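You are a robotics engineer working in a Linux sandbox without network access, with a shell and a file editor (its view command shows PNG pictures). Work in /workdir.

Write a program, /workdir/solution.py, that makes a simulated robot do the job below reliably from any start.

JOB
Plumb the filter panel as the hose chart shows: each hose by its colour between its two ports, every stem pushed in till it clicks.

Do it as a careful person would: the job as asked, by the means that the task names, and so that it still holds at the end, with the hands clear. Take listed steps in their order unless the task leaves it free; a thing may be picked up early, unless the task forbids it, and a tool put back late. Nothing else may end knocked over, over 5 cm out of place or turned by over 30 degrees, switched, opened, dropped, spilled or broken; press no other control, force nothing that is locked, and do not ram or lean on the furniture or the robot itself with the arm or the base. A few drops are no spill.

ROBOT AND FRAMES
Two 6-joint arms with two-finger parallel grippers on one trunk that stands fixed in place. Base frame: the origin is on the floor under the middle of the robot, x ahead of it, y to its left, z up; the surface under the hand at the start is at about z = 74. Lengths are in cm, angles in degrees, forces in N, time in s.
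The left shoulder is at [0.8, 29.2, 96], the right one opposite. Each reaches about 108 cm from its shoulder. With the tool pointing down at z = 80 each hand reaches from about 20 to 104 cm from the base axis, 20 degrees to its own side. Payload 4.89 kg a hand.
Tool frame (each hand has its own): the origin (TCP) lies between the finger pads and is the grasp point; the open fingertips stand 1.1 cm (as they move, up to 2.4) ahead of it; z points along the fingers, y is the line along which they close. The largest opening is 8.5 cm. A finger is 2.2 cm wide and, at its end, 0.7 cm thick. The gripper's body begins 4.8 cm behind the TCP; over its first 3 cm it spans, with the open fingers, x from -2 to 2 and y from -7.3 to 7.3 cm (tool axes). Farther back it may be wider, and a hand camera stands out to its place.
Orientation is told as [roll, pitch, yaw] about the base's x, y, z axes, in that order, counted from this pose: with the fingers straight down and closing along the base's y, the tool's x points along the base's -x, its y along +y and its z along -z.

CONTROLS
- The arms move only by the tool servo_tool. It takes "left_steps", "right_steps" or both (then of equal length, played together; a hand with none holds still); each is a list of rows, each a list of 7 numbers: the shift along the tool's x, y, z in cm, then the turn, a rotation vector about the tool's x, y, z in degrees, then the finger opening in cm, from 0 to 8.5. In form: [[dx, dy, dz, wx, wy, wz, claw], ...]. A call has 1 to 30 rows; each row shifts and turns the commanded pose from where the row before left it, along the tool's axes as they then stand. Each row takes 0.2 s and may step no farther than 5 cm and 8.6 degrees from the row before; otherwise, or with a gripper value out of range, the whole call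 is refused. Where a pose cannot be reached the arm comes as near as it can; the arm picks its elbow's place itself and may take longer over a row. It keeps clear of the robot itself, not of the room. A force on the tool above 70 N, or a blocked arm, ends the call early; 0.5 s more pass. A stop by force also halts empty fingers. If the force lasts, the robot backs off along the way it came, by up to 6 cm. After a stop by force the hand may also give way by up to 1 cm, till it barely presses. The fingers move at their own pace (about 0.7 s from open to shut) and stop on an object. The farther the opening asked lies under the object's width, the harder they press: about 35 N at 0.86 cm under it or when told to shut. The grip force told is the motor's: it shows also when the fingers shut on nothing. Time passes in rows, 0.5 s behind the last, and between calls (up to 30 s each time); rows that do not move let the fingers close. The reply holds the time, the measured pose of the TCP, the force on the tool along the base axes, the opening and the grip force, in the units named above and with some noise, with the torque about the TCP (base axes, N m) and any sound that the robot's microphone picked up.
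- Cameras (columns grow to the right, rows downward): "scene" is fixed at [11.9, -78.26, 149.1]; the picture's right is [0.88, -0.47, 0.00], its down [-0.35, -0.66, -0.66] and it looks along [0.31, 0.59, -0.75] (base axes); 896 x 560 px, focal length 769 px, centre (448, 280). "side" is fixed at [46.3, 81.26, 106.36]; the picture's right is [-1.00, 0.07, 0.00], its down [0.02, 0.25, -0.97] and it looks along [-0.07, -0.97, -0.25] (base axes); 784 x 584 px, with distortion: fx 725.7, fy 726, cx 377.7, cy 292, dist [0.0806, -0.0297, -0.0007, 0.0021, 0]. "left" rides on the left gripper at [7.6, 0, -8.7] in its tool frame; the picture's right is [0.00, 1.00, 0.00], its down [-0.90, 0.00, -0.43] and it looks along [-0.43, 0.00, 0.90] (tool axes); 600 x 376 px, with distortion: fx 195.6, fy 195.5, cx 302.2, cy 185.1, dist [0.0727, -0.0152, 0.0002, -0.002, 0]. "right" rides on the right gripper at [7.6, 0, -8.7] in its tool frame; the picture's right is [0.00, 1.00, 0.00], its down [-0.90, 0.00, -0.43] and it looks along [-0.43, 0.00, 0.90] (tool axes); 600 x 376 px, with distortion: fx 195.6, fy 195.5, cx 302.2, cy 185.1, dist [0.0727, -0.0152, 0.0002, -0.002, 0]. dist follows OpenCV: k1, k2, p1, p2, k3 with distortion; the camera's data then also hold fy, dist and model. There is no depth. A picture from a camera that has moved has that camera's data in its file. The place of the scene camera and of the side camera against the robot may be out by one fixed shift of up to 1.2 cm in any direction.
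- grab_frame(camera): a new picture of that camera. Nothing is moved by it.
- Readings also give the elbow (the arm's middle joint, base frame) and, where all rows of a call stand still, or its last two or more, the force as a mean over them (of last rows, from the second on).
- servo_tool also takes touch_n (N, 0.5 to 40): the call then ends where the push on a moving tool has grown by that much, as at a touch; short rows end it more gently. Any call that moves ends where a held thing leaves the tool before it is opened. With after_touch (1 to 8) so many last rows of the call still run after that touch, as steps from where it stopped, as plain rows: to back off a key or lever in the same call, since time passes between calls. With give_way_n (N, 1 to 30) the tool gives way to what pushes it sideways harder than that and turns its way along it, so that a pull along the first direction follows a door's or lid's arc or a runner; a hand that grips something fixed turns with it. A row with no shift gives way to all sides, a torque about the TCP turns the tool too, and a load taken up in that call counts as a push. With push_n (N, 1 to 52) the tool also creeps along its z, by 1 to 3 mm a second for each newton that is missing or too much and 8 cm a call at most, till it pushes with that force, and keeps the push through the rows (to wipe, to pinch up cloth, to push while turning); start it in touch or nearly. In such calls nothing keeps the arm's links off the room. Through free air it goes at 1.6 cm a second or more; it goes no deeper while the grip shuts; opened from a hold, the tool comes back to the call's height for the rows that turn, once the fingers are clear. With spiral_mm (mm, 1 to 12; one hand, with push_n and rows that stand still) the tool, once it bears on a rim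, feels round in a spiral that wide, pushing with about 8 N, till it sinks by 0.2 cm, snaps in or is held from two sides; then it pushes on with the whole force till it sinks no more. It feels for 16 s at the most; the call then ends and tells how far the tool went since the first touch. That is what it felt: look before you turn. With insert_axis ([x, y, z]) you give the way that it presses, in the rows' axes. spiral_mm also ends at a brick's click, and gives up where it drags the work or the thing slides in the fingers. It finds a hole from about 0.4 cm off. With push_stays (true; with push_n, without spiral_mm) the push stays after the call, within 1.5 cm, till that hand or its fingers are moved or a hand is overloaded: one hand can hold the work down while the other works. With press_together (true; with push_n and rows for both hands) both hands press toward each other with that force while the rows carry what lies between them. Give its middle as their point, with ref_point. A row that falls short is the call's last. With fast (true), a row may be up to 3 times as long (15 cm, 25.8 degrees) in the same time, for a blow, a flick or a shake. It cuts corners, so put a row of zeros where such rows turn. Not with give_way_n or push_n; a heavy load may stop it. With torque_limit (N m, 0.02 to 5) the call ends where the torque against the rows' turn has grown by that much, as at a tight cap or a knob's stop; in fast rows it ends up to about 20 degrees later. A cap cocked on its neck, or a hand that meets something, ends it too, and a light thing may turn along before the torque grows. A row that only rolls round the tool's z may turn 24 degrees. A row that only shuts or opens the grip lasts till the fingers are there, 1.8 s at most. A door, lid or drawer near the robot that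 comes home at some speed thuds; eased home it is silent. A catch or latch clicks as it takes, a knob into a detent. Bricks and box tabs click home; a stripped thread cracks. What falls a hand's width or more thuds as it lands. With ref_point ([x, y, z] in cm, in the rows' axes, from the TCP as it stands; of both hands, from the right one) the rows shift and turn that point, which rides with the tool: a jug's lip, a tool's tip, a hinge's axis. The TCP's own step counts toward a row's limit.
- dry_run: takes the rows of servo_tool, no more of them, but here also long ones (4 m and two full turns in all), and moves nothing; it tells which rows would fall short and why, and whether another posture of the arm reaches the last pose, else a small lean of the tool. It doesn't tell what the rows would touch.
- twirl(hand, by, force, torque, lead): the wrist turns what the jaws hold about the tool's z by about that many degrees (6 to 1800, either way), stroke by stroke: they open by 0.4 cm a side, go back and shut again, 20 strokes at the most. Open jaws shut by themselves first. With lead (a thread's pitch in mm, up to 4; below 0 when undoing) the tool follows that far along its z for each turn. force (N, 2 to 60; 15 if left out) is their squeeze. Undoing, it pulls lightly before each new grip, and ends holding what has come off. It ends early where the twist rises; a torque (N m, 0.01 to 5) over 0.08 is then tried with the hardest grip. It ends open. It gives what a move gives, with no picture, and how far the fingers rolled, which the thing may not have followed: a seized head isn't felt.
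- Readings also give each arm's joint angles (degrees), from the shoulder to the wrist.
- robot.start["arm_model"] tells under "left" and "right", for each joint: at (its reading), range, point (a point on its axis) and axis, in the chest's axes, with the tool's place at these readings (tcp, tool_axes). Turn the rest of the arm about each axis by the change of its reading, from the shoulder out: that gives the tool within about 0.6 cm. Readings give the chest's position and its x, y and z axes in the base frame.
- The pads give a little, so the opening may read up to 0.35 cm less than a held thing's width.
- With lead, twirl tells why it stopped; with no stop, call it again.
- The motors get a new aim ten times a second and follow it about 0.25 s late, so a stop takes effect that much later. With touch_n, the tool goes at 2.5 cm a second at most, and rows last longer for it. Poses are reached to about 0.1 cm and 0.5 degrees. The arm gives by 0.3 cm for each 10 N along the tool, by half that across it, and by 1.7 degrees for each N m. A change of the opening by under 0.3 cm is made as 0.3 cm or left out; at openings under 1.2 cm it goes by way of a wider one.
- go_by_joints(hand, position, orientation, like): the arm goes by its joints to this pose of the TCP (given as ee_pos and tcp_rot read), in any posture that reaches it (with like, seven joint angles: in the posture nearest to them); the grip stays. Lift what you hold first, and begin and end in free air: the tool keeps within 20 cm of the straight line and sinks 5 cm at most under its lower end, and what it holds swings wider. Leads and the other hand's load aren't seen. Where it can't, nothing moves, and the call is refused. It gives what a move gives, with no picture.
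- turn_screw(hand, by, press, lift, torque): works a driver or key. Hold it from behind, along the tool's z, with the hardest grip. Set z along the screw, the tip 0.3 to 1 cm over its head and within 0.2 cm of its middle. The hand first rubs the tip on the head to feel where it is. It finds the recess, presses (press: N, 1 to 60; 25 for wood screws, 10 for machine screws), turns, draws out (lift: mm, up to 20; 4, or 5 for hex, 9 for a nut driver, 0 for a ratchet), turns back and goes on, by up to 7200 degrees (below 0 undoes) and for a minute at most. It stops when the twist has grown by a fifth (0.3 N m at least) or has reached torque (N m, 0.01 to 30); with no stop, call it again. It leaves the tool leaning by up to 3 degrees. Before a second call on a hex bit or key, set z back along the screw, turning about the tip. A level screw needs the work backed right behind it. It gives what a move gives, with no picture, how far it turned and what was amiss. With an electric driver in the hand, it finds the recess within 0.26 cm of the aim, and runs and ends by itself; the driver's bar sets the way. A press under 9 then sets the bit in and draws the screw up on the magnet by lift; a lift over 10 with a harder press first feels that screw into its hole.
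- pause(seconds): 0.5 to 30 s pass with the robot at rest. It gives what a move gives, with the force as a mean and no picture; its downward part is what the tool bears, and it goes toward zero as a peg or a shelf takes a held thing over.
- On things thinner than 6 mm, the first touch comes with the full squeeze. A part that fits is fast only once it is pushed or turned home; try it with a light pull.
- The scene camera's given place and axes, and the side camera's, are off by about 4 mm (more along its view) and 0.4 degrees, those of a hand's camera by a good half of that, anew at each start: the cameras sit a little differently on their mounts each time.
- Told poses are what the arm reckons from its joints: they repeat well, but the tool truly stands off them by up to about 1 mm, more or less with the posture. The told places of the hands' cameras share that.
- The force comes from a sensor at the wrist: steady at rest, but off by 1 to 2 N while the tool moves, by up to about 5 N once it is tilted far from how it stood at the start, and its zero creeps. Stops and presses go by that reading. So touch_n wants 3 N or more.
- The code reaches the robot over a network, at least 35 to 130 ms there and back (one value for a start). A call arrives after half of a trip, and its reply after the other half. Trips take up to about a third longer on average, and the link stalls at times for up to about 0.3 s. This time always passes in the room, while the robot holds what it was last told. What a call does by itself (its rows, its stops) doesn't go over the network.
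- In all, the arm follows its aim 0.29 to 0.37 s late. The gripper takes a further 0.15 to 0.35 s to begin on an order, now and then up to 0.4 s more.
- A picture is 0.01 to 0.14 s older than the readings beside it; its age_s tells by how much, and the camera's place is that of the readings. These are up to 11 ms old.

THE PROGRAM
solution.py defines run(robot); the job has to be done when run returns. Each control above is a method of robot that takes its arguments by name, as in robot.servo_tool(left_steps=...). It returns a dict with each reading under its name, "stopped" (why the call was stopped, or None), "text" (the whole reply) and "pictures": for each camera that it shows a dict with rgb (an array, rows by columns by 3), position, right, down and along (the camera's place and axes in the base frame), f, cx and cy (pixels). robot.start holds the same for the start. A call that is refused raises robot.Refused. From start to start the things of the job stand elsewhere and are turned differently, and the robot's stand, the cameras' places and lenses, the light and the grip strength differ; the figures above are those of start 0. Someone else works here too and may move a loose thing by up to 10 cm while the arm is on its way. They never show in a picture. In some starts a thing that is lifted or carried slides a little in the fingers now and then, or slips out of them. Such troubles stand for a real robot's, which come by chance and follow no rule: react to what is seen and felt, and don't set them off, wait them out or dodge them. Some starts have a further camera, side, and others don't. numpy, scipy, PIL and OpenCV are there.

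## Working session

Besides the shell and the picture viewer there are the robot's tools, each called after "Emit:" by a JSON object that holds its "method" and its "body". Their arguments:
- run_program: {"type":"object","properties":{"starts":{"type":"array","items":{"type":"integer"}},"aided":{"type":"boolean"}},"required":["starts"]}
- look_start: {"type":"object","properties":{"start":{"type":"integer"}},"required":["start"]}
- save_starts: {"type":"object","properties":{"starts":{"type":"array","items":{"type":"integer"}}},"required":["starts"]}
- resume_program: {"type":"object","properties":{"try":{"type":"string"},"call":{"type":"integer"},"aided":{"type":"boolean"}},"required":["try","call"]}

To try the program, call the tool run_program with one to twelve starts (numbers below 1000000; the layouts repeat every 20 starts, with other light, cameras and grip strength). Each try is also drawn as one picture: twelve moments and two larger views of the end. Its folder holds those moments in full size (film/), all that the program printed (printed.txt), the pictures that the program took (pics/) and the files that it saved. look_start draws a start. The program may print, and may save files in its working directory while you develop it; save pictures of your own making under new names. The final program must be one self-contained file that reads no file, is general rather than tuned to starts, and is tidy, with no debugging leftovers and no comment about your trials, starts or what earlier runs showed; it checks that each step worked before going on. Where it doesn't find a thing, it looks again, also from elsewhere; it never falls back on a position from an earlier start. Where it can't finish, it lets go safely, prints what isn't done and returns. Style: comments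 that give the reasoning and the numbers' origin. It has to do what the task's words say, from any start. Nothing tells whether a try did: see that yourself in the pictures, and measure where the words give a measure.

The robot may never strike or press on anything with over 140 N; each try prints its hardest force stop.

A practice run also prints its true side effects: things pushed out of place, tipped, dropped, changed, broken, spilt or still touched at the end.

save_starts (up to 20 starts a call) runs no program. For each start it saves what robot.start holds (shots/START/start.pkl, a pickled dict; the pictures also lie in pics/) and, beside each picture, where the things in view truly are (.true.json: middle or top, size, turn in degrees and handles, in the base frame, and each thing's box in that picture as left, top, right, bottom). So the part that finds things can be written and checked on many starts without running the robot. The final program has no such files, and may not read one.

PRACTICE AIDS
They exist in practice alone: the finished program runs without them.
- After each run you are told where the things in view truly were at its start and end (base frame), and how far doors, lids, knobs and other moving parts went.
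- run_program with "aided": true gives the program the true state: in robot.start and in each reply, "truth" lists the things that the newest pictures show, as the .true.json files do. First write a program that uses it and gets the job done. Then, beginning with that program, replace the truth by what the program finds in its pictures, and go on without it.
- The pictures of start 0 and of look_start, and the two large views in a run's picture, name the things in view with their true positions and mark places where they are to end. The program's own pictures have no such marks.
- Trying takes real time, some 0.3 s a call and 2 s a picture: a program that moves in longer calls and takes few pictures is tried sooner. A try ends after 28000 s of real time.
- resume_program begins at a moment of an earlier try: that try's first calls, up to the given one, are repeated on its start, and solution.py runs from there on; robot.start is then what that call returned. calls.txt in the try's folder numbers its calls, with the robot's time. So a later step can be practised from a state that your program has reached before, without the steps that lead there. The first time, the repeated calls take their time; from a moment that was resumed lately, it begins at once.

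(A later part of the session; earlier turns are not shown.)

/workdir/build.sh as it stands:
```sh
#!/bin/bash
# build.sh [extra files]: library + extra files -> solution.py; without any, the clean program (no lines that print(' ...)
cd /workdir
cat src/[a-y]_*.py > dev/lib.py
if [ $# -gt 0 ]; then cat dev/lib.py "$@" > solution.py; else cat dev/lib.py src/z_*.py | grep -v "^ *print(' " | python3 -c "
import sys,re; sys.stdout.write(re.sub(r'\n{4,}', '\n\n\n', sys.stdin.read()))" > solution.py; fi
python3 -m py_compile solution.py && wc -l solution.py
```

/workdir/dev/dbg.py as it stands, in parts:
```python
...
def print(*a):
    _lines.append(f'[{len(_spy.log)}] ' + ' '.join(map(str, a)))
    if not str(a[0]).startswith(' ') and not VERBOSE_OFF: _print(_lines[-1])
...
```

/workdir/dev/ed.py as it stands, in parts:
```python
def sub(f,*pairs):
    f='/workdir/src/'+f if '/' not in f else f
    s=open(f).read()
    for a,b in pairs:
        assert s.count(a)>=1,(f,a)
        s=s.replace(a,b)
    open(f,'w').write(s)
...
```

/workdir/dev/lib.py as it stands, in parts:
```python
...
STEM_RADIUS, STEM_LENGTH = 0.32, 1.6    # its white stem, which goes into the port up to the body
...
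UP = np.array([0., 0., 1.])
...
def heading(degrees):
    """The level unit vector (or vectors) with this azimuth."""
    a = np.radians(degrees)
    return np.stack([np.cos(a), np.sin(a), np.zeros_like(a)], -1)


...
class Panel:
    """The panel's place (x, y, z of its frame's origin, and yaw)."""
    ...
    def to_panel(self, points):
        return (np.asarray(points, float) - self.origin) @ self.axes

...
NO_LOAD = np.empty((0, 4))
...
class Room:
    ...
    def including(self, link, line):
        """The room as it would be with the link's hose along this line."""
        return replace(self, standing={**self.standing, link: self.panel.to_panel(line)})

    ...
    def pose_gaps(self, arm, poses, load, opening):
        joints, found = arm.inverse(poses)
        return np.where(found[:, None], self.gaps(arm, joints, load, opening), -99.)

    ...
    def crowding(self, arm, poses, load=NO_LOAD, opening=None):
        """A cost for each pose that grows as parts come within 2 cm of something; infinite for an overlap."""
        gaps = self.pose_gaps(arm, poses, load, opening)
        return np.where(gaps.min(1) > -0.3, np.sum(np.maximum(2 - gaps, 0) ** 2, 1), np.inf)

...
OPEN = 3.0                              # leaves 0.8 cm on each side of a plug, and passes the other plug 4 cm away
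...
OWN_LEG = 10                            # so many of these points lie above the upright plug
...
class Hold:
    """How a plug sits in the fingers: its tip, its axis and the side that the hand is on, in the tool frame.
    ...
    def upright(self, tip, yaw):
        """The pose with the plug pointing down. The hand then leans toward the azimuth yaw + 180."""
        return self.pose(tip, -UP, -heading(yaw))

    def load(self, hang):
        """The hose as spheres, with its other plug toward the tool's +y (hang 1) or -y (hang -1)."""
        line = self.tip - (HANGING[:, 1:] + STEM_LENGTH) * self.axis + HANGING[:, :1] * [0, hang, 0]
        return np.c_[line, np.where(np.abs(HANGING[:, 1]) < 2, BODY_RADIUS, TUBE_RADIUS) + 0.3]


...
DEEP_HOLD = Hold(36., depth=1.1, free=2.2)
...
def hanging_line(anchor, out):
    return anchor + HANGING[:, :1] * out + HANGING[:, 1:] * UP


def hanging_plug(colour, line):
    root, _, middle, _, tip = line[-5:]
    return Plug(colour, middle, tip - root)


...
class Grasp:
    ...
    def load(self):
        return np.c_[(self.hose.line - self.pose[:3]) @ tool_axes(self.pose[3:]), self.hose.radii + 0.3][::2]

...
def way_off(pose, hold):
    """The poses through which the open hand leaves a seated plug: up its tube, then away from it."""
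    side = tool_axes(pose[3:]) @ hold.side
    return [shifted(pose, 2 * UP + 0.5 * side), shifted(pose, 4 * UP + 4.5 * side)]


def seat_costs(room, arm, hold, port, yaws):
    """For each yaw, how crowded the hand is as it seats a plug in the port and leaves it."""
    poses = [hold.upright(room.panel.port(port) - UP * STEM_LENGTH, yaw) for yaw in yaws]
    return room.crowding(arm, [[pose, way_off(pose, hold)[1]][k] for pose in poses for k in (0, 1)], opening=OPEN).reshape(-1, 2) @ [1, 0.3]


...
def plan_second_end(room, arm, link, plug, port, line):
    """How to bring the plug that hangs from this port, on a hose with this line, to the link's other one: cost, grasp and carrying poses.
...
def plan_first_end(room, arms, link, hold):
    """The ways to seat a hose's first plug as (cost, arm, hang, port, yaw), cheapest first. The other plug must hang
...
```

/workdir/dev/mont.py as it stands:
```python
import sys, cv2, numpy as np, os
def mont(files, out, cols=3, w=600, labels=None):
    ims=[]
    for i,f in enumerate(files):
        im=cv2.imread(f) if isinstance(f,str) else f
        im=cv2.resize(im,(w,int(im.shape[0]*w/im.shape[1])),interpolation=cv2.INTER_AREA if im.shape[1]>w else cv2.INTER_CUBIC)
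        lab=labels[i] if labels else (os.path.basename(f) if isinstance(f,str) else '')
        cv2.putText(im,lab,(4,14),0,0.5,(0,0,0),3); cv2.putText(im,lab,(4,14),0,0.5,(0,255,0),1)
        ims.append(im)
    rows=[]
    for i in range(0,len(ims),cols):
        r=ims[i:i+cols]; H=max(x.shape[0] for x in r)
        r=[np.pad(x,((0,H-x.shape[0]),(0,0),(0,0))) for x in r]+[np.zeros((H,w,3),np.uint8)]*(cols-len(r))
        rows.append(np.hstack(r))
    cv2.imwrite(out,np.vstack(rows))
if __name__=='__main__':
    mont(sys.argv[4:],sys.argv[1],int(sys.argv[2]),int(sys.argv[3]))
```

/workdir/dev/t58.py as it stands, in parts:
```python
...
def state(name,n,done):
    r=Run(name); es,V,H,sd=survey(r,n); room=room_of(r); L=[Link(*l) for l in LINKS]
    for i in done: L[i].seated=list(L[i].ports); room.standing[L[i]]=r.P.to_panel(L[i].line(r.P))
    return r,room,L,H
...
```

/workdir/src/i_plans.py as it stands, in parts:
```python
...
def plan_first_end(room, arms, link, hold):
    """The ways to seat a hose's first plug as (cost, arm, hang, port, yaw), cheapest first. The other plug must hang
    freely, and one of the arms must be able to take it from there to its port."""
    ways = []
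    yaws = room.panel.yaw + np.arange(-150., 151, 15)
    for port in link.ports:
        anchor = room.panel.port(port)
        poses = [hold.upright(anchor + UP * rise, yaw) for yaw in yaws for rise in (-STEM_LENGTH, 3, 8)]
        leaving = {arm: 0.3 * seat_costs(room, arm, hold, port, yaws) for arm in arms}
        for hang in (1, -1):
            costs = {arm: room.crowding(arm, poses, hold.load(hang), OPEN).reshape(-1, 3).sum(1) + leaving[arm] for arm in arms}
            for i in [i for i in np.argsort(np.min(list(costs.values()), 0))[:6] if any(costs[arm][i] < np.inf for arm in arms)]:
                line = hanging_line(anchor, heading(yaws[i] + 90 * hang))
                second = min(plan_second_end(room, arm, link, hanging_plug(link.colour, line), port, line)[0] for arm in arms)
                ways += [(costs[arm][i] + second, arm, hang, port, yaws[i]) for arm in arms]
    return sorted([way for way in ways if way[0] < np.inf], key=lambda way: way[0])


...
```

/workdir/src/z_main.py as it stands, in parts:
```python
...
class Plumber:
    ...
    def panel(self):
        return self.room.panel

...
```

```bash
cd /workdir && cat src/g_plugs.py src/h_hoses.py; cat dev/t58.py; cat dev/faults.py; cat dev/story.sh
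```

```text
# ---------------------------------------------------------------------------------------------------- finding plugs
class Plug:
    """A plug's middle and its axis, which points toward the stem's tip."""

    def __init__(self, colour, middle, axis, score=0.):
        self.colour, self.middle, self.axis, self.score = colour, np.array(middle, float), unit(axis), score
        self.tip, self.root = self.middle + self.axis * PLUG_LENGTH / 2, self.middle - self.axis * PLUG_LENGTH / 2
        self.body = self.root + self.axis * BODY_LENGTH / 2


# A plug's outline as points: place along the axis from its middle, place across it, the outward direction along and
# across, the radius of the round end that an oblique view adds there, and the part that the point belongs to.
SIDES, ENDS, TUBE, STEM, COLLAR = range(5)
SHOULDER = PLUG_LENGTH / 2 - STEM_LENGTH
BLUR = 0.05                             # a strong colour spreads this far over its edge in a picture
OUTLINE = np.array(
    [(s, side * BODY_RADIUS, 0, side, 0, SIDES) for s in (-1.75, -1.3, -0.8, -0.3, 0.15) for side in (-1, 1)]
    + [(s, side * 0.45, out, 0, 0.45, ENDS) for s, out in ((SHOULDER, 1), (-PLUG_LENGTH / 2, -1)) for side in (-1, 1)]
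    + [(s, side * TUBE_RADIUS, 0, side, 0, TUBE) for s in (-2.7, -3.2) for side in (-1, 1)]
    + [(s, side * STEM_RADIUS, 0, side, 0, STEM) for s in (1.2, 1.7) for side in (-1, 1)]
    + [(PLUG_LENGTH / 2, 0, 1, 0, 0.25, STEM), (SHOULDER, 0, -1, 0, -0.2, COLLAR)])


def outline_contrast(views, colour, middles, axes, gap, all_show=False):
    """For each guess of a plug's pose, the mean step in tint across each part of its outline, over the views that
    show it. The tint is sampled this gap inside and outside the edge."""
    along, across, out_along, out_across, rim, part = OUTLINE.T
    along, across = along + BLUR * out_along, across + BLUR * out_across
    weights = (part[:, None] == np.arange(5)) / np.bincount(part.astype(int))
    total, count = np.zeros((len(middles), 5)), np.zeros((len(middles), 1))
    for view in views:
        seen = view.shows(middles + 2 * axes) & view.shows(middles - 2 * axes) | all_show
        middle, axis = middles[seen, None], axes[seen, None]
        ray = unit(middle - view.centre)
        sideways = unit(np.cross(axis, ray))
        onward, slant = np.cross(ray, sideways), np.abs(np.sum(axis * ray, -1, keepdims=True))
        edge = middle + along[:, None] * axis + across[:, None] * sideways + (rim * out_along)[:, None] * slant * onward
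        outward = gap * (out_along[:, None] * onward + out_across[:, None] * sideways)
        if seen.any():
            pairs = np.stack([edge - outward, edge + outward])
            inside, outside = np.concatenate([view.sample(view.tint(colour), pairs[:, :, part < STEM]),
                                              view.sample(view.tint('white'), pairs[:, :, part >= STEM])], 2)
            total[seen] += (inside - outside) @ weights
            count[seen] += 1
    return total / np.maximum(count, 1)


def plug_likeness(contrast):
    """About 1 for a plug in plain view. It is low unless the body's sides and ends, collar and tube are all there."""
    needed = np.min(contrast[:, [SIDES, ENDS, COLLAR, TUBE]] * [1, 1.3, 1.2, 2.5], 1)
    return 0.5 * needed + contrast @ [0.1, 0.15, 0.05, 0.15, 0.05]


def fit_plug(views, guess, shift, turn, penalty=None):
    """Move a plug to where its outline fits the views best, going from coarse edges to fine ones.

    shift and turn are the spreads of the search along and about the base's axes; penalty weighs unlikely poses."""
    gaps = np.r_[np.full(3, 0.32), np.linspace(0.3, 0.13, 9)]
    views = [view for view in views if view.shows(guess.tip) and view.shows(guess.root)]     # the same ones for all poses

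    def moved(offsets):
        return guess.middle + offsets[..., :3], Rotation.from_rotvec(offsets[..., 3:], degrees=True).apply(guess.axis)

    def fit(offsets, number):
        contrast = outline_contrast(views, guess.colour, *moved(offsets), gaps[number], True)
        return contrast @ [1, 0.4, 0.3, 0.15, 0] - (penalty(*moved(offsets)) if penalty else 0)

    middle, axis = moved(climb(fit, np.r_[np.ones(3) * shift, np.ones(3) * turn], len(gaps)))
    score = plug_likeness(outline_contrast(views, guess.colour, middle[None], axis[None], 0.32, True))[0]
    return Plug(guess.colour, middle, axis, score)


def plug_rise(views, colour, mouth):
    """How far a plug in a port stands above its seat, or None if the port has none.

    The body's sides and the tube together show 0.5 or more where there is a plug, and 0.2 at most where there is none."""
    views = [view for view in views if view.shows(mouth) and view.shows(mouth + 4 * UP)]
    plug = fit_plug(views, Plug(colour, mouth + (SHOULDER + 0.3) * UP, -UP), np.array([0.1, 0.1, 0.3]), 1)
    sides = outline_contrast(views, colour, plug.middle[None], plug.axis[None], 0.22, True)[0, SIDES]
    tube = tube_likeness(views, colour, plug.root + np.linspace(0.8, 2.4, 5)[:, None] * UP, -plug.axis).mean()
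    rise = plug.middle - SHOULDER * UP - mouth
    return rise[2] if sides + tube > 0.38 and np.linalg.norm(rise[:2]) < 0.6 and -0.7 < rise[2] < STEM_LENGTH else None


def mean_seen(views, points, measure):
    """The mean of measure(view) over the views that show each point; 0 where none does."""
    seen = np.array([view.shows(points) for view in views])
    return np.sum(seen * np.array([measure(view) for view in views]), 0) / np.maximum(seen.sum(0), 1)


def search_plugs(views, colour, places, axes, penalty, most):
    """The plugs of a colour whose bodies are at some of the places with about one of the axes, best first.

    A patch of the colour as thick as a body, with something much whiter a stem's distance away, is worth a full test."""
    def thickness(view):
        width = 2 * BODY_RADIUS * view.focal[0] / np.median(np.linalg.norm(places - view.centre, axis=1))
        core = cv2.erode(cv2.GaussianBlur(view.tint(colour), (0, 0), width / 8), np.ones((max(int(width / 3), 1),) * 2))
        return np.minimum(view.sample(cv2.morphologyEx(core, cv2.MORPH_TOPHAT, np.ones((int(3.5 * width) | 1,) * 2)), places), 0.8)

    def stem_contrast(view):
        body, stem, tube = view.sample(view.tint('white'), bodies + np.array([0, 2.1, -2.1])[:, None, None] * axes)
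        return np.minimum(stem - np.maximum(body, tube), 0.8)

    thick = mean_seen(views, places, thickness)
    spots = np.argsort(-thick)[:min(np.sum(thick > 0.3), 12000)]
    if len(spots) == 0:
        return []
    bodies, thick, axes = np.repeat(places[spots], len(axes), 0), np.repeat(thick[spots], len(axes)), np.tile(axes, (len(spots), 1))
    promising = np.argsort(-mean_seen(views, bodies, stem_contrast) - thick)
    promising = promising[first_in_cell(bodies[promising] / 1.2, 50)][:15000]      # large dark patches must not crowd plugs out
    bodies, axes = bodies[promising], axes[promising]
    middles = bodies + axes * STEM_LENGTH / 2
    score = plug_likeness(outline_contrast(views, colour, middles, axes, 0.32))
    plugs = []
    for _ in range(most):
        best = score.argmax()
        if score[best] < 0.3:
            break
        plug = fit_plug(views, Plug(colour, middles[best], axes[best]), 0.25, 7, penalty)
        score[np.linalg.norm(bodies - bodies[best], axis=1) < 1] = 0
        score[segment_distance(bodies, plug.root, plug.middle) < 1] = 0
        if plug.score > 0.3 and all(np.linalg.norm(plug.body - other.body) > 1.1 for other in plugs):
            plugs.append(plug)
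    return sorted(plugs, key=lambda plug: -plug.score)


# ---------------------------------------------------------------------------------------------------- finding hoses
HALF_STEPS = 24
TRACE_STEP = TUBE_LENGTH / 2 / HALF_STEPS
BEND = 8 + HALF_STEPS                   # the number of the point in the middle of a hose's line


class Hose:
    """A loose hose: its plugs and the middle line of its tube from the first plug's root on. With one plug only, it is
    the half that could be followed from there."""

    def __init__(self, plugs, tube, score):
        self.plugs, self.tube, self.score, self.colour = plugs, tube, score, plugs[0].colour
        ends = [np.linspace(plug.tip, plug.root, 8) for plug in plugs]
        self.line = np.vstack([ends[0], tube] + [end[::-1] for end in ends[1:]])
        radii = [STEM_RADIUS] * 3 + [BODY_RADIUS] * 5
        self.radii = np.array(radii + [TUBE_RADIUS] * len(tube) + radii[::-1] * (len(plugs) - 1))
        self.turning = np.sum(wrapped(np.diff(azimuth(np.diff(tube, axis=0)))))     # to the left, from the first plug
        self.mouth = np.mean([plug.tip for plug in plugs], 0)                       # the U's open end
        self.forward = unit((self.mouth - self.line[BEND]) * [1, 1, 0])

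    def overhang(self, plug):
        """How far the bend would lie on the wrong side of this plug, were the hose stood on it. Some hoses are set askew;
        the weight of such a bend draws the free leg across the held one."""
        aside = np.cross(plug.axis, UP)
        return max(-(self.line[BEND] - plug.root) @ aside * np.sign((self.mouth - plug.tip) @ aside), 0)

    def inside(self, points):
        """How deep the points reach into the U, seen from above."""
        return max(cv2.pointPolygonTest(self.line[:, :2].astype(np.float32), (x, y), True) for x, y, _ in points.tolist())

    def burden(self, hoses):
        """For each point of the line, how likely it is that a hose lies across it. Heights are known to about 0.4 cm."""
        likely = np.zeros(len(self.line))
        for hose in hoses:
            offsets = hose.line - self.line[:, None]
            crossing = np.linalg.norm(offsets[..., :2], axis=-1) < self.radii[:, None] + hose.radii - 0.17
            if hose is self:
                crossing = np.triu(crossing, 15) | np.tril(crossing, -15)
            elif len(self.plugs) == len(hose.plugs) == 2 and max(self.inside(hose.line), hose.inside(self.line)) < 0.4:
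                continue                # they only touch
            likely = np.maximum(likely, np.max(crossing * np.clip(0.6 + offsets[..., 2], 0, 1), 1))
        return likely


def tube_likeness(views, colour, points, directions):
    """Up to 1 where a tube runs through the points in these directions. One view alone cannot vouch for that."""
    total, count = np.zeros(len(points)), np.zeros(len(points))
    for view in views:
        sideways = unit(np.cross(directions, points - view.centre))
        tint = view.sample(view.streaks(colour), points + np.array([0, -0.2, 0.2, -0.65, 0.65])[:, None, None] * sideways)
        seen = view.shows(points)
        total += seen * np.minimum([0.4, 0.3, 0.3, -0.2, -0.2] @ tint, 1)
        count += seen
    return (total + 0.2 * np.maximum(2 - count, 0)) / np.maximum(count, 2)


def trace_tube(views, plug, steps, aloft=None):
    """Follow the tube from a plug's root, by beam search in space. It bends smoothly; a lying one bends mostly sideways,
    and aloft gives its penalty for each height.

    Returns the likely paths, best first, with their last directions and their mean scores."""
    bends = (-26, -16, -7, 0, 7, 16, 26)
    turns = np.radians([turn for turn in product(bends, (-9, 0, 9) if aloft else bends) if np.hypot(*turn) < 28])
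    stiffness = turns ** 2 @ [0.8, 1.5 if aloft else 0.8]
    paths, directions, scores = plug.root[None, None], -plug.axis[None], np.zeros(1)
    for _ in range(steps):
        left = unit(np.cross(UP, directions + [1e-6, 0, 0]))
        directions = unit(directions[:, None] + turns[:, :1] * left[:, None]
                          + turns[:, 1:] * np.cross(directions, left)[:, None]).reshape(-1, 3)
        points = np.repeat(paths[:, -1], len(turns), 0) + TRACE_STEP * directions
        scores = ((scores[:, None] - stiffness).ravel() + tube_likeness(views, plug.colour, points, directions)
                  - (aloft(points[:, 2]) if aloft else 0))
        kept = np.argsort(-scores)[:np.sum(scores > scores.max() - 5)]
        kept = kept[first_in_cell(np.c_[points / 0.35, directions / 0.25][kept], 1)]
        kept = kept[first_in_cell(np.c_[points[:, :2], 2 * directions[:, :2]][kept], 5)][:400]    # one branch must not crowd others out
        paths = np.concatenate([paths[kept // len(turns)], points[kept, None]], 1)
        directions, scores = directions[kept], scores[kept]
    return paths, directions, scores / steps


def hose_candidates(views, colour, places, table):
    """The hoses of one colour that may lie at some of the places: pairs of plugs whose traces meet head on, and the
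    halves traced from clear plugs."""
    def unrest(middles, axes):          # most plugs lie flat on the table, and none lies under it
        height = middles[:, 2] - 0.8 * axes[:, 2] - table - BODY_RADIUS
        return 0.1 * np.abs(height) + 0.5 * np.maximum(-height, 0) + 0.3 * np.abs(axes[:, 2])

    def aloft(z):                       # a tube rests on the table if it can, and is never much above the places
        height = z - table - TUBE_RADIUS
        return 0.05 * np.clip(height, 0, 3) + np.maximum(-height, 0) + 0.2 * np.maximum(z - ceiling, 0)

    ceiling = places[:, 2].max() + 3
    plugs = [plug for plug in search_plugs(views, colour, places, heading(np.arange(0., 360, 15)), unrest, 12) if plug.score > 0.5]
    halves = [(plug, *trace_tube(views, plug, HALF_STEPS, aloft)) for plug in plugs]
    hoses = [Hose([plug], paths[0], scores[0]) for plug, paths, _, scores in halves
             if plug.score > 0.7 and scores[0] > max(1.22 - plug.score, 0.38)]
    for (plug, paths, directions, scores), (other, others, backward, other_scores) in combinations(halves, 2):
        miss = np.linalg.norm(paths[:, None, -1] - others[:, -1], axis=-1) + angle_between(directions[:, None], -backward) / 60
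        rating = np.where(miss < 2, (scores[:, None] + other_scores) / 2 - 0.1 * miss, 0)
        i, j = np.unravel_index(rating.argmax(), rating.shape)
        if rating[i, j] > 0.38:
            hoses.append(Hose([plug, other], np.vstack([paths[i, :-1], (paths[i, -1] + others[j, -1]) / 2, others[j, -2::-1]]), rating[i, j]))
    return hoses


def search_hoses(views, places, table):
    """The hoses at these places. Whole and clear ones come first; one that shares a stem with another, or mostly runs
    along another, is that one or its shadow seen a second time."""
    hoses = []
    for hose in sorted([hose for colour in COLOURS for hose in hose_candidates(views, colour, places, table)],
                       key=lambda hose: -len(hose.plugs) - hose.score - 0.3 * min(plug.score for plug in hose.plugs)):
        if not any(np.linalg.norm(plug.tip - end.tip) < 1.1 for other in hoses for end in other.plugs for plug in hose.plugs):
            if not hoses or np.mean(cKDTree(np.vstack([other.line for other in hoses])).query(hose.line)[0] < 0.7) < 0.6:
                hoses.append(hose)
    return hoses


def tube_end(views, plug, seated):
    """The plug that the tube from this one leads to. seated are the mouths of the ports that have a plug."""
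    paths, directions, scores = trace_tube(views, plug, 2 * HALF_STEPS)
    middles = paths[:, -1] + directions * PLUG_LENGTH / 2
    scores += 0.3 * plug_likeness(outline_contrast(views, plug.colour, middles, directions, 0.32))
    best = np.argmax(scores - (cKDTree(seated).query(middles)[0] < 1.5))
    return Plug(plug.colour, middles[best], directions[best])


def search_hanging(views, guess, seated, room):
    """The free plug of a hose that has one end seated, and how sure that is (about 1 in plain view).

    It is nearly always close to the guess, but it may have been pushed aside. A real plug has its tube rising from it.
    seated are the mouths of the ports that have a plug, which must not be mistaken for it."""
    def oddness(middles, axes):
        miss = np.sum(((middles - guess.middle) / [0.8, 0.8, 0.5]) ** 2, -1) + (angle_between(axes, guess.axis) / 8) ** 2
        return 0.25 * miss / (miss + 4) + (ports.query(middles[..., :2])[0] < 1.1)

    def rating(plug):
        # Where the sight lines of two seated plugs cross, there seems to be a third one.
        own_views = sum(segment_distance(seated + BODY_LENGTH / 2 * UP, view.centre, 2 * plug.body - view.centre).min() > 0.9 for view in views)
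        unreal = own_views < 2 or replace(room, standing={}).distance(np.array([plug.tip, plug.body])).min() < -0.3
        return (plug.score + trace_tube(views, plug, 12)[2][0]) / 2 - oddness(plug.middle, plug.axis) - 0.35 * unreal

    ports = cKDTree(seated[:, :2])
    places = np.vstack([level_grid(guess.body + UP * z, (6, 6), 0.25).reshape(-1, 3) for z in np.arange(-3.3, 3.4, 0.3)])
    places = places[ports.query(places[:, :2])[0] > 1.3]
    axes = unit(np.vstack([guess.axis] + [heading(np.arange(0., 360, 45)) * lean + guess.axis for lean in (0.2, 0.45)]))
    plugs = [fit_plug(views, guess, 0.3, 4, oddness), *search_plugs(views, guess.colour, places, axes, oddness, 6)]
    ratings = [rating(plug) for plug in plugs]
    print('   cands', [(round(float(r), 2), round(float(p.score), 2), (p.middle - guess.middle).round(1).tolist()) for r, p in zip(ratings, plugs)][:4])
    return plugs[int(np.argmax(ratings))], max(ratings)
from logs import *
from sv import *
LINKS=[('red','FEED','SEDIMENT IN'),('yellow','SEDIMENT OUT','CARBON IN'),('yellow','CARBON OUT','PUMP IN'),('yellow','PUMP OUT','MEMBRANE IN'),('blue','PURE','METER IN'),('blue','METER OUT','TANK'),('black','WASTE','DRAIN')]
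def state(name,n,done):
    r=Run(name); es,V,H,sd=survey(r,n); room=room_of(r); L=[Link(*l) for l in LINKS]
    for i in done: L[i].seated=list(L[i].ports); room.standing[L[i]]=r.P.to_panel(L[i].line(r.P))
    return r,room,L,H
if __name__=='__main__':
    r,room,L,H=state('051_start66',1009,range(5)); link=L[6]; hose=H[0]
    for hold in (Hold(),Hold(45),Hold(57)):
        print([(round(c),a.name,h,p,round(y)) for c,a,h,p,y in plan_first_end(room,room.arms,link,hold)][:6])
        for plug,hang in zip(hose.plugs,np.sign(hose.turning)*np.array([1,-1])):
            g=Grasp(hose,plug,hold); arm=room.arms[1]; gaps=room.pose_gaps(arm,[shifted(g.pose,z*UP) for z in (0,5,9)],NO_LOAD,3.)
            print(' ',hold.slant,hang,r.P.to_panel(plug.middle).round(1),g.cost(room,arm,H),gaps.min(1),gaps.argmin(1),gaps.shape)
    r,room,L,H=state('051_start73',369,range(3)); hose=H[0]; arm=room.arms[0]
    for n,g in grasps_to_shift(hose,r.P.table):
        gaps=room.pose_gaps(arm,[shifted(g.pose,z*UP) for z in (0,5,9)],NO_LOAD,2.2)
        if gaps.min()>-2.5: print(n,g.hold.slant,r.P.to_panel(g.plug.middle).round(1),g.pose[3:].round(),g.cost(room,arm,H)[0],gaps.min(1),gaps.argmin(1))

# development only: drops and off-centre grasps of my own making
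import zlib
_F = {}
def _plan():
    if not _F:
        rnd = np.random.default_rng(zlib.crc32(_spy.r.start['pictures']['scene']['rgb'].tobytes()))
        _F.update(rnd=rnd, first=0, second=0, takes=0, drop1=set(rnd.choice(np.arange(1, 9), 2, replace=False)), drop2={int(rnd.integers(1, 8))},
                  slides=set(rnd.choice(np.arange(1, 17), 4, replace=False)))
    return _F
_servo = Arm.servo
def servo(self, rows, **options):
    F = _plan(); names = []; f = sys._getframe(1)
    while f: names.append(f.f_code.co_name); f = f.f_back
    kind = None
    if self.opening == 0 and len(rows) >= 8 and 'seat' not in names and 'recover' not in names:
        if 'first_end' in names and 'go' in names and 'make_ready' not in names and F.get('armed'): kind = 'first'
        elif 'second_end' in names and 'rehang' not in names and F.get('armed'): kind = 'second'
    if kind:
        F['armed'] = False; F[kind] += 1
        if F[kind] in F['drop1' if kind == 'first' else 'drop2']:
            k = int(F['rnd'].integers(0, len(rows) - 3)); steps = self.steps(rows)
            for row in steps[f'{self.name}_steps'][k:k + 6]: row[6] = 4.
            print('FAULT drop', kind, k, len(rows))
            self.reading = self.robot.servo_tool(**steps, **options)
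            self.sounds += f" {self.reading.get('heard') or ''}"
            return self.reading['stopped']
    return _servo(self, rows, **options)
Arm.servo = servo
_take = Plumber.take
def take(self, arm, *poses, radius=BODY_RADIUS):
    F = _plan(); who = sys._getframe(1).f_code.co_name
    if radius == BODY_RADIUS:
        F['takes'] += 1; F['armed'] = True
        if F['takes'] in F['slides']:
            A = tool_axes(poses[-1][3:]); hold = Hold(); u = F['rnd'].uniform(-1, 1, 3)
            by = A @ (0.7 * u[0] * hold.axis + (0.45 * u[1] if who == 'second_end' else 0.1 * abs(u[1])) * hold.side)
            turn = A @ Rotation.from_euler('y', 7 * u[2], degrees=True).as_matrix()
            poses = [pose_with(PAD_CORNER, point_of(p, PAD_CORNER) + by, tool_angles(turn)) for p in poses]
            print('FAULT slide', who, u.round(2))
    return _take(self, arm, *poses, radius=radius)
Plumber.take = take
#!/bin/bash
# story.sh RUN: faults, troubles, surveys and shifts in short
grep -v "review\|cands\|lean\| tap \|found\| panel \| rim \| feel \| pick \| final \| hanging \|##\| second [0-9]" /workdir/runs/$1/lines.txt | sed -E "s/ push \[.*\] snap/*/; s/(red|yellow|blue|black) hose [A-Z ]+ - [A-Z ]+:/!!/; s/np.float64//g; s/'//g; s/ +/ /g; s/FAULT/F/" | cut -c1-${2:-90} | tr '\n' '|' | sed -E 's/\|\[[0-9]+\] \*/ */g' | fold -w 4000; echo
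```

```bash
cd /workdir && cp -r src v/src_051 && python3 - <<'E'
import sys; sys.path.insert(0,'dev')
from ed import sub
sub('src/i_plans.py',
("""            for i in [i for i in np.argsort(np.min(list(costs.values()), 0))[:6] if any(costs[arm][i] < np.inf for arm in arms)]:
""","""            for i in sorted({i for arm in arms for i in np.argsort(costs[arm])[:6] if costs[arm][i] < np.inf}):
"""))
E
./build.sh src/z_main.py dev/dbg.py && cd dev && time python3 t58.py; cat sv.py; sed -n 1,80p logs.py
```

```text
1834 solution.py
[(32, 'left', -1, 'WASTE', 12), (37, 'left', -1, 'WASTE', -18)]
  33.0 -1.0 [  1.3 -26.6  -6.5] (np.float64(10.250620103893217), np.float64(3.0)) [0.27 4.67 4.67] [17 41 41] (3, 42)
  33.0 1.0 [ -4.  -26.   -6.5] (np.float64(10.258038736993374), np.float64(3.0)) [0.27 4.65 4.65] [17 41 41] (3, 42)
[]
  45 -1.0 [  1.3 -26.6  -6.5] (np.float64(8.439191365919644), np.float64(3.0)) [0.31 5.29 7.67] [17 17 37] (3, 42)
  45 1.0 [ -4.  -26.   -6.5] (np.float64(8.682151901530847), np.float64(3.0)) [0.29 5.29 7.09] [17 17 37] (3, 42)
[]
  57 -1.0 [  1.3 -26.6  -6.5] (np.float64(8.479495097865913), np.float64(3.0)) [0.3  5.29 7.19] [17 17 37] (3, 42)
  57 1.0 [ -4.  -26.   -6.5] (np.float64(8.566516590652718), np.float64(3.0)) [0.3  5.29 6.35] [17 17 37] (3, 42)
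33 65 [16.7 25.9 -5.3] [  0.  25. 158.] inf [-0.21  1.59  1.59] [20 40 40]
"""sv.py RUN:N ... : mosaic of the survey that ends at call N, with the traced hoses"""
from logs import *
import sys
from t10 import draw
def survey_views(r,n):
    es=[e for e in r.pics if e['n']<=n and 'survey' in e['chain']]
    out=[es[-1]]
    for e in es[-2::-1]:
        if out[0]['n']-e['n']>4: break
        out.insert(0,e)
    return out
class Rob:
    def __init__(s,r): s.start=r.start
def room_of(r):
    arms=[Arm(Rob(r),'left'),Arm(Rob(r),'right')]
    return Room(arms,r.P,r.chart)
def survey(r,n):
    es=survey_views(r,n); V=[r.view(e) for e in es]; P=r.P; sd=1 if es[0]['args']['camera']=='left' else -1
    places = np.vstack([level_grid([0, 29*sd, z - PORT_HEIGHT], (36, 28), 0.3).reshape(-1, 3) for z in (0.7,1.6)])
    places = P.to_base(places[(np.abs(places[:, :2]) > [8.5, 15]).any(1)])
    above = room_of(r).distance(places)
    return es,V,search_hoses(V, places[(above > 0.4) & (above < 1.7)], P.table),sd
if __name__=='__main__':
  ims=[]
  for a in sys.argv[1:]:
    name,n=a.split(':'); r=Run(name); es,V,H,sd=survey(r,int(n)); P=r.P
    print(a,[(h.colour,round(float(h.score),2),[p.middle.round(1).tolist() for p in h.plugs]) for h in H])
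    ims+=[draw(P,V,H,sd)]
    mont([e['file'] for e in es],'../v/b.png',3,600)
  mont(ims,'../v/a.png',min(5,len(ims)),380,sys.argv[1:])
from lib import *
import pickle, json, glob, time, os
from mont import mont
np.set_printoptions(linewidth=200, suppress=True, precision=2)
class Run:
    def __init__(s, name):
        s.dir = f'/workdir/runs/{name}'; s.__dict__.update(pickle.load(open(s.dir + '/log.pkl', 'rb')))
        s.P = Panel(s.panel); s.pics = [e for e in s.log if 'pic' in e]
        s.files = sorted((f for f in glob.glob(s.dir + '/pics/*.png') if not os.path.basename(f).startswith('000_')), key=lambda f: int(os.path.basename(f).split('_')[0]))
        for e, f in zip(s.pics, s.files): e['file'] = f
    def view(s, e):
        if isinstance(e, int): e = s.log[e - 1]
        return View(dict(e['pic'], rgb=np.ascontiguousarray(cv2.imread(e['file'])[..., ::-1])), s.mounts.get(e['args']['camera'], np.zeros(6)))
    def pose(s, e, arm): return np.r_[e[arm + '_ee_pos'], e[arm + '_tcp_rot']]
def draw_plug(im, v, p, k=1, col=(0, 255, 0), off=(0, 0)):
    for q in (p.tip, p.middle + SHOULDER * p.axis, p.root): cv2.circle(im, tuple((((v.pixel(q) - off) + .5) * k).astype(int)), 2, col, -1)
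def show(name, a=0, b=None, skip=('look_round',)):
    r = Run(name)
    for e in r.log[a - 1 if a else 0:b]:
        if any(k in e['chain'] for k in skip) or e['call'] in ('dry_run','pause'): continue
        if 'pic' in e: print(e['n'], e['chain'][-30:], os.path.basename(e['file']), [(t['centre'], t['tilt']) for t in e.get('truth', []) if 'plug' in t['name'] and t['centre'][2] > 75.5][:6]); continue
        h = [k for k in e['args'] if k.endswith('_steps')][0][:-6]
        o = {k: v for k, v in e['args'].items() if k in ('push_n', 'spiral_mm', 'touch_n')}
        print(e['n'], e['chain'][-30:], h[0], len(e['args'][h + '_steps']), o or '', f"t={e['t']:.1f}", r.pose(e, h), 'F', np.round(e[h + '_ft_force']), 'w', e[h + '_grip_width'], e.get('heard') or '', (e['stopped'] or '')[28:110])
if __name__ == '__main__':
    import sys; show(sys.argv[1], *map(int, sys.argv[2:]))
real	0m7.448s
user	0m8.605s
sys	0m0.184s
```

```bash
cd /workdir/dev && cat > t59.py <<'E'
from t58 import *
for done in (range(5),range(6)):
    r,room,L,H=state('051_start66',1009,done); link=L[6]; hose=H[0]; hold=Hold()
    print(r.P.place, [(round(c),a.name,h,p,round(y)) for c,a,h,p,y in plan_first_end(room,room.arms,link,hold)][:6])
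    yaws = room.panel.yaw + np.arange(-150., 151, 15)
    for port in link.ports:
        anchor = room.panel.port(port)
        poses = [hold.upright(anchor + UP * rise, yaw) for yaw in yaws for rise in (-STEM_LENGTH, 3, 8)]
        for hang in (1,-1):
            for arm in room.arms:
                c=room.crowding(arm, poses, hold.load(hang), OPEN).reshape(-1, 3).sum(1)+0.3 * seat_costs(room, arm, hold, port, yaws)
                out=[]
                for i in np.flatnonzero(c<np.inf):
                    line = hanging_line(anchor, heading(yaws[i] + 90 * hang))
                    second = min(plan_second_end(room, a, link, hanging_plug(link.colour, line), port, line)[0] for a in room.arms)
                    out.append((round(yaws[i]-room.panel.yaw),round(c[i]),round(min(second,999))))
                print(' ',port,hang,arm.name,out)
E
python3 t59.py; ./story.sh 051_start66 | tail -c 2500
```

```text
[42.74 -5.01 81.25 12.46] [(32, 'left', -1, 'WASTE', 12), (37, 'left', -1, 'WASTE', -18)]
  WASTE 1 left [(0, 45, 999)]
  WASTE 1 right [(45, 22, 999)]
  WASTE -1 left [(-30, 26, 11), (0, 19, 12)]
  WASTE -1 right []
  DRAIN 1 left [(-45, 14, 999), (-30, 14, 999)]
  DRAIN 1 right [(-90, 17, 999), (-75, 13, 999), (-60, 13, 999), (-45, 13, 999), (45, 22, 999), (60, 14, 999), (75, 13, 999), (90, 13, 999), (105, 13, 999), (120, 13, 999), (135, 13, 999), (150, 18, 999)]
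  DRAIN -1 left [(-45, 14, 999), (-30, 14, 999)]
  DRAIN -1 right [(-90, 17, 999), (-75, 13, 999), (-60, 13, 999), (-45, 13, 999), (45, 22, 999), (60, 14, 999), (75, 13, 999), (90, 13, 999), (105, 13, 999), (120, 13, 999), (135, 13, 999), (150, 18, 999)]
[42.74 -5.01 81.25 12.46] []
  WASTE 1 left [(0, 45, 999)]
  WASTE 1 right []
  WASTE -1 left [(-30, 26, 999), (0, 35, 999)]
  WASTE -1 right []
  DRAIN 1 left []
  DRAIN 1 right [(45, 22, 999), (60, 14, 999), (75, 13, 999), (90, 13, 999), (105, 13, 999), (120, 14, 999), (135, 23, 999)]
  DRAIN -1 left [(-30, 22, 999)]
  DRAIN -1 right [(45, 22, 999), (60, 14, 999), (75, 13, 999), (90, 16, 999), (105, 33, 999)]
 blue [ 40. -47. 74.4] 0.3 90 2.2 4|[840] lay [ 2.3 -48. -4.8] [ 0. 0. 63.]|[862] survey -1 [(blue, 2, 0.8), (black, 2, 0.0)]|[862] shift right black [ 53.4 -32.2 74.7] 0.7 55 3.0 0|[873] lay [ -5.2 -28.7 -4.4] [ 0. 35. -76.]|[895] survey -1 [(blue, 2, 0.8), (black, 2, 0.0)]|[895] spread [ 53. -51.5 76.5 0. 0. -110.8]|[919] survey -1 [(blue, 2, 1.0), (black, 2, 0.0)]|[919] spread [ 54.5 -52.2 76.5 0. 0. 77. ]|[943] survey -1 [(blue, 2, 1.0), (black, 2, 0.0)]|[943] shift right blue [ 52.8 -54.1 74.4] 0.3 90 2.2 4|[954] lay [ 0.2 -52.1 -4.8] [ 0. 0. 38.]|[976] survey -1 [(black, 2, 0.0), (blue, 1, 0.0)]|[976] shift right black [ 52. -32.5 74.7] 0.7 55 3.0 0|[987] lay [ 0.7 -28.8 -4.4] [ 0. 35. -88.]|[1009] survey -1 [(black, 2, 0.0), (blue, 1, 0.0)]|[1009] shift right black [ 49.7 -30.7 74.8] 0.7 55 3.0 0|[1020] lay [ -2.4 -28.8 -4.4] [ -0. 35. -81.]|[1042] survey -1 [(black, 2, 0.0), (blue, 1, 0.0)]|[1042] shift right black [ 46.3 -31.2 74.8] 0.7 55 2.2 0|[1053] lay [ -3.5 -28.8 -4.4] [ -0. 35. -74.]|[1075] survey -1 [(black, 2, 0.0), (blue, 1, 0.0)]|[1075] spread [ 44.4 -34.4 76.5 0. 0. -80.2]|[1099] survey -1 [(black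, 2, 0.0), (blue, 1, 0.0)]|[1099] shift right black [ 40.4 -32.3 74.8] 0.7 55 3.0 0|[1110] lay [ -8.2 -34.7 -4.4] [ 0. 35. -69.]|[1132] survey -1 [(black, 2, 0.0), (blue, 1, 0.0)]|[1132] shift right black [ 41.6 -38.5 74.7] 0.7 55 3.0 0|[1143] lay [ -3.3 -28.8 -4.4] [ -0. 35. -75.]|[1165] survey -1 [(black, 2, 0.0), (blue, 1, 0.0)]|[1165] shift right black [ 45.4 -31.6 74.8] 0.7 75 3.0 0|[1176] lay [ 1.2 -28.2 -4.3] [ 0. 15. -78.]|[1198] 
survey -1 [(black, 2, 0.0), (blue, 1, 0.0)]|[1198] shift right black [ 52.6 -29.8 74.7] 0.7 33 3.0 0|[1209] lay [ -3.3 -29.1 -4.7] [ -0. 57. -75.]|[1231] survey -1 [(black, 2, 0.0), (blue, 1, 0.0)]|[1231] shift right black [ 45.4 -31.5 74.8] 0.7 33 2.2 0|[1242] lay [ -3.5 -29.1 -4.7] [ -0. 57. -74.]|[1264] survey -1 [(black, 2, 0.0), (blue, 1, 0.0)]|[1264] shift right black [ 42.7 -37.6 74.4] 0.3 90 2.2 0|[1274] lay [ 4.8 -32.8 -4.8] [ 0. 0. -86.]|[1296] survey -1 [(black, 2, 0.0), (blue, 1, 0.0)]|[1296] shift right blue [ 57. -53.9 74.4] 0.3 65 2.2 0|[1306] lay [ 2.3 -50.3 -4.5] [ 0. 25. -109.]|[1328] survey -1 [(black, 2, 0.0), (blue, 2, 0.0)]|[1328] spread [ 55.9 -54.5 76.5 0. 0. 71.4]|[1352] survey -1 [(blue, 2, 0.0), (black, 2, 0.0)]|[1352] first 2 64 right [ 56.5 -41.1 74.8] 3.0 TANK 132 1.0 33.0 * *|[1417] survey -1 [(black, 2, 0.0)]|[1417] first 1 87 right [ 51. -29.3 74.8] 3.0 DRAIN 57 1.0 33.0 * *|
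```

```bash
cd /workdir/dev && cat > t60.py <<'E'
from t58 import *
r,room,L,H=state('051_start66',1009,range(6)); link=L[6]; hold=DEEP_HOLD
print(r.P.place, r.chart)
yaws=np.arange(-180.,180,15)
anchor=room.panel.port('DRAIN')
rm = room.including(link, hanging_line(anchor, 0 * UP)[:OWN_LEG])
for arm in room.arms:
    print(arm.name, dict(zip(yaws,seat_costs(rm,arm,hold,'WASTE',yaws).round())))
    poses = [hold.upright(room.panel.port('WASTE') - UP * STEM_LENGTH, yaw) for yaw in yaws]
    g=rm.pose_gaps(arm,poses,NO_LOAD,OPEN); g2=rm.pose_gaps(arm,[way_off(p,hold)[1] for p in poses],NO_LOAD,OPEN)
    for y,a,b in zip(yaws,g,g2):
        if a.min()>-3: print('  ',y,a.min().round(2),a.argmin(),b.min().round(2),b.argmin())
E
python3 t60.py; grep -n "" /workdir/runs/051_start66/lines.txt | tail -60 | cut -c1-150
```

```text
[42.74 -5.01 81.25 12.46] [ 68.54  -6.79  75.62 -10.16]
left {np.float64(-180.0): np.float64(inf), np.float64(-165.0): np.float64(inf), np.float64(-150.0): np.float64(inf), np.float64(-135.0): np.float64(inf), np.float64(-120.0): np.float64(inf), np.float64(-105.0): np.float64(inf), np.float64(-90.0): np.float64(inf), np.float64(-75.0): np.float64(inf), np.float64(-60.0): np.float64(inf), np.float64(-45.0): np.float64(inf), np.float64(-30.0): np.float64(inf), np.float64(-15.0): np.float64(inf), np.float64(0.0): np.float64(inf), np.float64(15.0): np.float64(4.0), np.float64(30.0): np.float64(inf), np.float64(45.0): np.float64(inf), np.float64(60.0): np.float64(inf), np.float64(75.0): np.float64(inf), np.float64(90.0): np.float64(inf), np.float64(105.0): np.float64(inf), np.float64(120.0): np.float64(inf), np.float64(135.0): np.float64(inf), np.float64(150.0): np.float64(inf), np.float64(165.0): np.float64(inf)}
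   -75.0 -2.1 2 -1.63 13
   -60.0 -1.18 14 -0.43 8
   -45.0 -1.3 12 0.64 8
   -30.0 -1.12 12 0.95 1
   -15.0 0.1 12 -0.67 1
   0.0 1.07 20 -1.09 1
   15.0 1.07 20 0.16 1
   30.0 1.07 20 -1.76 32
   45.0 -0.09 24 -3.76 1
   60.0 -0.74 24 -3.44 1
   75.0 -1.71 25 -1.15 25
right {np.float64(-180.0): np.float64(inf), np.float64(-165.0): np.float64(inf), np.float64(-150.0): np.float64(inf), np.float64(-135.0): np.float64(inf), np.float64(-120.0): np.float64(inf), np.float64(-105.0): np.float64(inf), np.float64(-90.0): np.float64(inf), np.float64(-75.0): np.float64(inf), np.float64(-60.0): np.float64(inf), np.float64(-45.0): np.float64(inf), np.float64(-30.0): np.float64(inf), np.float64(-15.0): np.float64(inf), np.float64(0.0): np.float64(inf), np.float64(15.0): np.float64(inf), np.float64(30.0): np.float64(inf), np.float64(45.0): np.float64(inf), np.float64(60.0): np.float64(inf), np.float64(75.0): np.float64(inf), np.float64(90.0): np.float64(inf), np.float64(105.0): np.float64(inf), np.float64(120.0): np.float64(inf), np.float64(135.0): np.float64(inf), np.float64(150.0): np.float64(inf), np.float64(165.0): np.float64(inf)}
   -75.0 -2.12 2 -1.63 13
   -60.0 -1.18 14 -0.43 8
   -45.0 -1.29 12 0.64 8
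   -30.0 -1.12 12 0.19 1
   -15.0 0.1 12 -2.37 1
   0.0 0.78 1 -3.31 1
   15.0 1.07 8 -3.04 1
   30.0 0.57 37 -1.79 1
   45.0 -0.09 24 -1.09 37
   60.0 -0.74 24 -0.41 37
   75.0 -1.71 25 -1.15 25
355:[1381]    panel 1 0.0 [ 0.1  -0.03  0.    0.03]
356:[1381]  second 24 (array([  3., -34., -29.]), np.float64(-45.0))
357:[1384]    cands [(0.77, 0.78, [0.0, -0.0, 0.0]), (0.77, 0.78, [0.0, -0.0, 0.0]), (0.52, 0.6, [0.9, -0.4, -0.6]), (-0.03, 0.54, [1.9, 1.4, 1.5])]
358:[1384]  final [ 49.19 -22.43  80.73] [-0.02  0.04 -1.  ]
359:[1389]    panel 2 0.16 [-0.07  0.07 -0.    0.14]
360:[1391]    rim [-0.24 36.  ] [-0. -0.  0.]
361:[1392]     tap 0.0 0.0 -0.21
362:[1393]    feel [-0.04 -0.04 -1.1 ] ): it sank and bears again, or i
363:[1394]     lean [ 0.07 -0.02 -1.14] [-3. -1. 14.] 1.43
364:[1395]     lean [ 0.08 -0.03 -1.21] [-3.  1. 20.] 1.43
365:[1396]     lean [ 0.08 -0.03 -1.58] [-2.  2. 15.] 1.43
366:[1397]    push [ 0.07 -0.04 -1.59] snap
367:[1399]  ## black hose WASTE - DRAIN True 1887
368:[1417]  survey -1 [('black', 2, 0.0)]
369:[1417]  first 1 87 right [ 51.  -29.3  74.8] 3.0 DRAIN 57 1.0 33.0
370:[1421]    pick [ 50.98 -29.34  74.75] [0.14 0.99 0.  ]
371:[1429]    panel 1 0.0 [-0.04  0.01 -0.   -0.01]
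372:[1431]    rim [-0.13 33.  ] [-1. -1.  2.]
373:[1432]     tap 0.0 0.0 -0.03
374:[1433]     tap -0.19 0.0 -0.02
375:[1434]     tap 0.19 0.0 -0.46
376:[1435]    feel [ 0.06  0.11 -1.04] ): it sank and bears again, or i
377:[1436]     lean [ 0.04  0.   -1.06] [-4. -4. 18.] 1.43
378:[1437]     lean [ 0.05 -0.02 -1.09] [-3. -2. 21.] 1.43
379:[1438]     lean [ 0.05 -0.02 -1.15] [-2. -3. 25.] 1.43
380:[1439]     lean [ 0.07  0.   -1.31] [-2. -3. 30.] 1.43
381:[1440]     lean [ 0.02 -0.07 -1.91] [ 1. -4. 19.] 1.43
382:[1441]    push [ 0.   -0.08 -1.91] snap
383:[1443]  ## black hose WASTE - DRAIN True 1950
384:[1452]    cands [(0.63, 0.68, [-0.4, -0.4, -0.1]), (0.07, 0.67, [1.7, 0.4, 2.8]), (0.63, 0.67, [-0.4, -0.4, -0.1]), (0.46, 0.65, [0.4, -4.0, -2.8]
385:[1452]  hanging left 2 0.63 [ 38.35 -22.44  79.8 ]
386:[1452]    panel 1 0.0 [-0.01 -0.03  0.    0.  ]
387:[1452]  second 49 (array([  1., -47., -37.]), np.float64(14.999999999999982))
388:[1456]    cands [(0.66, 0.58, [0.0, 0.0, 0.0]), (0.66, 0.58, [0.0, 0.0, 0.0]), (0.3, 0.47, [0.9, -3.6, -2.7]), (0.22, 0.41, [-3.3, 2.9, 1.9])]
389:[1456]  final [ 38.35 -22.41  79.85] [ 0.16 -0.1  -0.98]
390:[1461]    panel 1 0.0 [-0.05 -0.14 -0.    0.  ]
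391:[1463]    rim [-0.05 36.  ] [ 1. -0.  1.]
392:[1464]     tap 0.0 0.0 -0.46
393:[1465]    feel [ 0.04  0.09 -1.09] : it sank and bears again, or is
394:[1466]     lean [-0.    0.01 -1.11] [-4.  2. 13.] 1.4
395:[1467]     lean [ 0.04 -0.01 -1.17] [-3.  2. 17.] 1.4
396:[1468]     lean [ 0.06 -0.   -1.61] [-2. -1. 15.] 1.4
397:[1469]    push [ 0.05 -0.01 -1.6 ] snap
398:[1471]  ## None False 2006
399:[1474]    found 0.73 [42.88 -4.99 81.25 12.02]
400:[1486]    panel 0 inf [0. 0. 0. 0.]
401:[1486]    review FEED True -0.17848896460463948
402:[1486]    review SEDIMENT IN True -0.3483117716165083
403:[1486]    review SEDIMENT OUT True -0.1904090711895492
404:[1486]    review CARBON IN True -0.04343840903193552
405:[1486]    review CARBON OUT True -0.18200542464256841
406:[1486]    review PUMP IN True 0.004803923848484715
407:[1486]    review PUMP OUT True -0.13245993582067683
408:[1486]    review MEMBRANE IN True -0.09756588332274418
409:[1486]    review PURE True -0.3590475994175364
410:[1486]    review METER IN True -0.12410629152110175
411:[1486]    review METER OUT True -0.17862992897191532
412:[1486]    review TANK True -0.3413285860337254
413:[1486]    review WASTE True -0.3934379926884901
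414:[1486]    review DRAIN True -0.29516407277550627
```

```bash
cd /workdir/dev && cat > t61.py <<'E'
from logs import *
import re
seen={}
for d in sorted(glob.glob('/workdir/runs/0[34-5]*_start*')):
    if not os.path.exists(d+'/log.pkl'): continue
    s=int(d.split('start')[1].split('_')[0])
    try: L=pickle.load(open(d+'/log.pkl','rb'))
    except Exception as e: continue
    if L.get('chart') is not None: seen.setdefault(s%20,[]).append((os.path.basename(d),np.array(L['panel']),np.array(L['chart'])))
out={}
for k in sorted(seen):
    n,p,c=seen[k][-1]; P=Panel(p); out[k]=(n,p,c)
    print(k,n,p,P.to_panel(c[:3]).round(1),round(c[3]-p[3],1), 'spread',np.ptp([x[1] for x in seen[k]],axis=0))
pickle.dump(out,open('places.pkl','wb'))
E
python3 t61.py; nproc
```

```text
0 051_start60 [44.71 -9.82 81.21  2.49] [19.3 -4.5 -5.8] 3.8 spread [0.12 0.1  0.06 0.41]
1 048_start41 [53.55 -4.66 81.24 -8.41] [21.2 -7.  -5.6] 17.3 spread [0.15 0.05 0.01 0.41]
2 048_start42 [57.41 -9.09 81.23  4.13] [22.7  7.1 -5.7] -7.2 spread [0.06 0.25 0.04 0.41]
3 048_start43 [55.23 -3.58 81.2   2.12] [22.8  5.8 -5.7] -10.0 spread [0.07 0.11 0.04 0.18]
4 048_start44 [57.61 -4.46 81.22 -8.62] [23.  -3.6 -5.5] 15.2 spread [0.   0.03 0.03 0.07]
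5 048_start45 [ 52.32 -10.14  81.32   4.93] [26.3  8.1 -5.7] -7.1 spread [0.09 0.11 0.07 0.11]
6 051_start66 [42.74 -5.01 81.25 12.46] [24.8 -7.3 -5.6] -22.6 spread [0.25 0.23 0.05 0.69]
7 048_start67 [69.33 11.34 81.25 -0.09] [19.5 -0.4 -5.8] -3.0 spread [0.24 0.13 0.05 0.33]
8 042_start28 [53.44  4.47 81.3   1.43] [23.1  6.  -5.9] 1.8 spread [0. 0. 0. 0.]
9 051_start69 [64.04  4.82 81.21 -7.25] [21.5 -6.2 -5.5] 1.8 spread [0.11 0.1  0.04 0.26]
10 050_start50 [60.05 -9.71 81.22 12.58] [24.6  4.2 -5.6] -22.2 spread [0.04 0.1  0.07 0.17]
11 051_start71 [60.18  4.55 81.23  4.96] [23.1 -4.5 -5.7] 3.8 spread [0.11 0.17 0.01 0.27]
12 042_start32 [45.42 -4.47 81.22 -7.18] [22.6 11.7 -5.7] 4.6 spread [0.15 0.04 0.01 0.09]
13 051_start73 [ 78.18  -0.42  81.34 -13.11] [17.6 16.3 -5.8] 6.3 spread [0.15 0.14 0.13 0.84]
14 036_start14 [ 55.64 -10.11  81.2   -7.35] [19.1  8.7 -5.6] 7.3 spread [0. 0. 0. 0.]
15 051_start75 [69.9   1.02 81.2   4.33] [16.  -5.1 -5.9] -4.2 spread [0.09 0.09 0.03 0.23]
16 042_start36 [54.44 -0.26 81.19 -9.55] [21.6  1.6 -5.5] -4.2 spread [0.11 0.08 0.04 0.05]
17 042_start37 [60.44 -5.09 81.21 12.33] [19.8 -4.7 -5.5] -10.9 spread [0. 0. 0. 0.]
18 036_start18 [55.55  0.78 81.22 -6.18] [20.4 -9.9 -5.8] 9.6 spread [0. 0. 0. 0.]
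19 050_start59 [64.94  5.3  81.2   7.57] [19.7 -0.9 -5.6] -7.4 spread [0.22 0.02 0.02 1.18]
2
```

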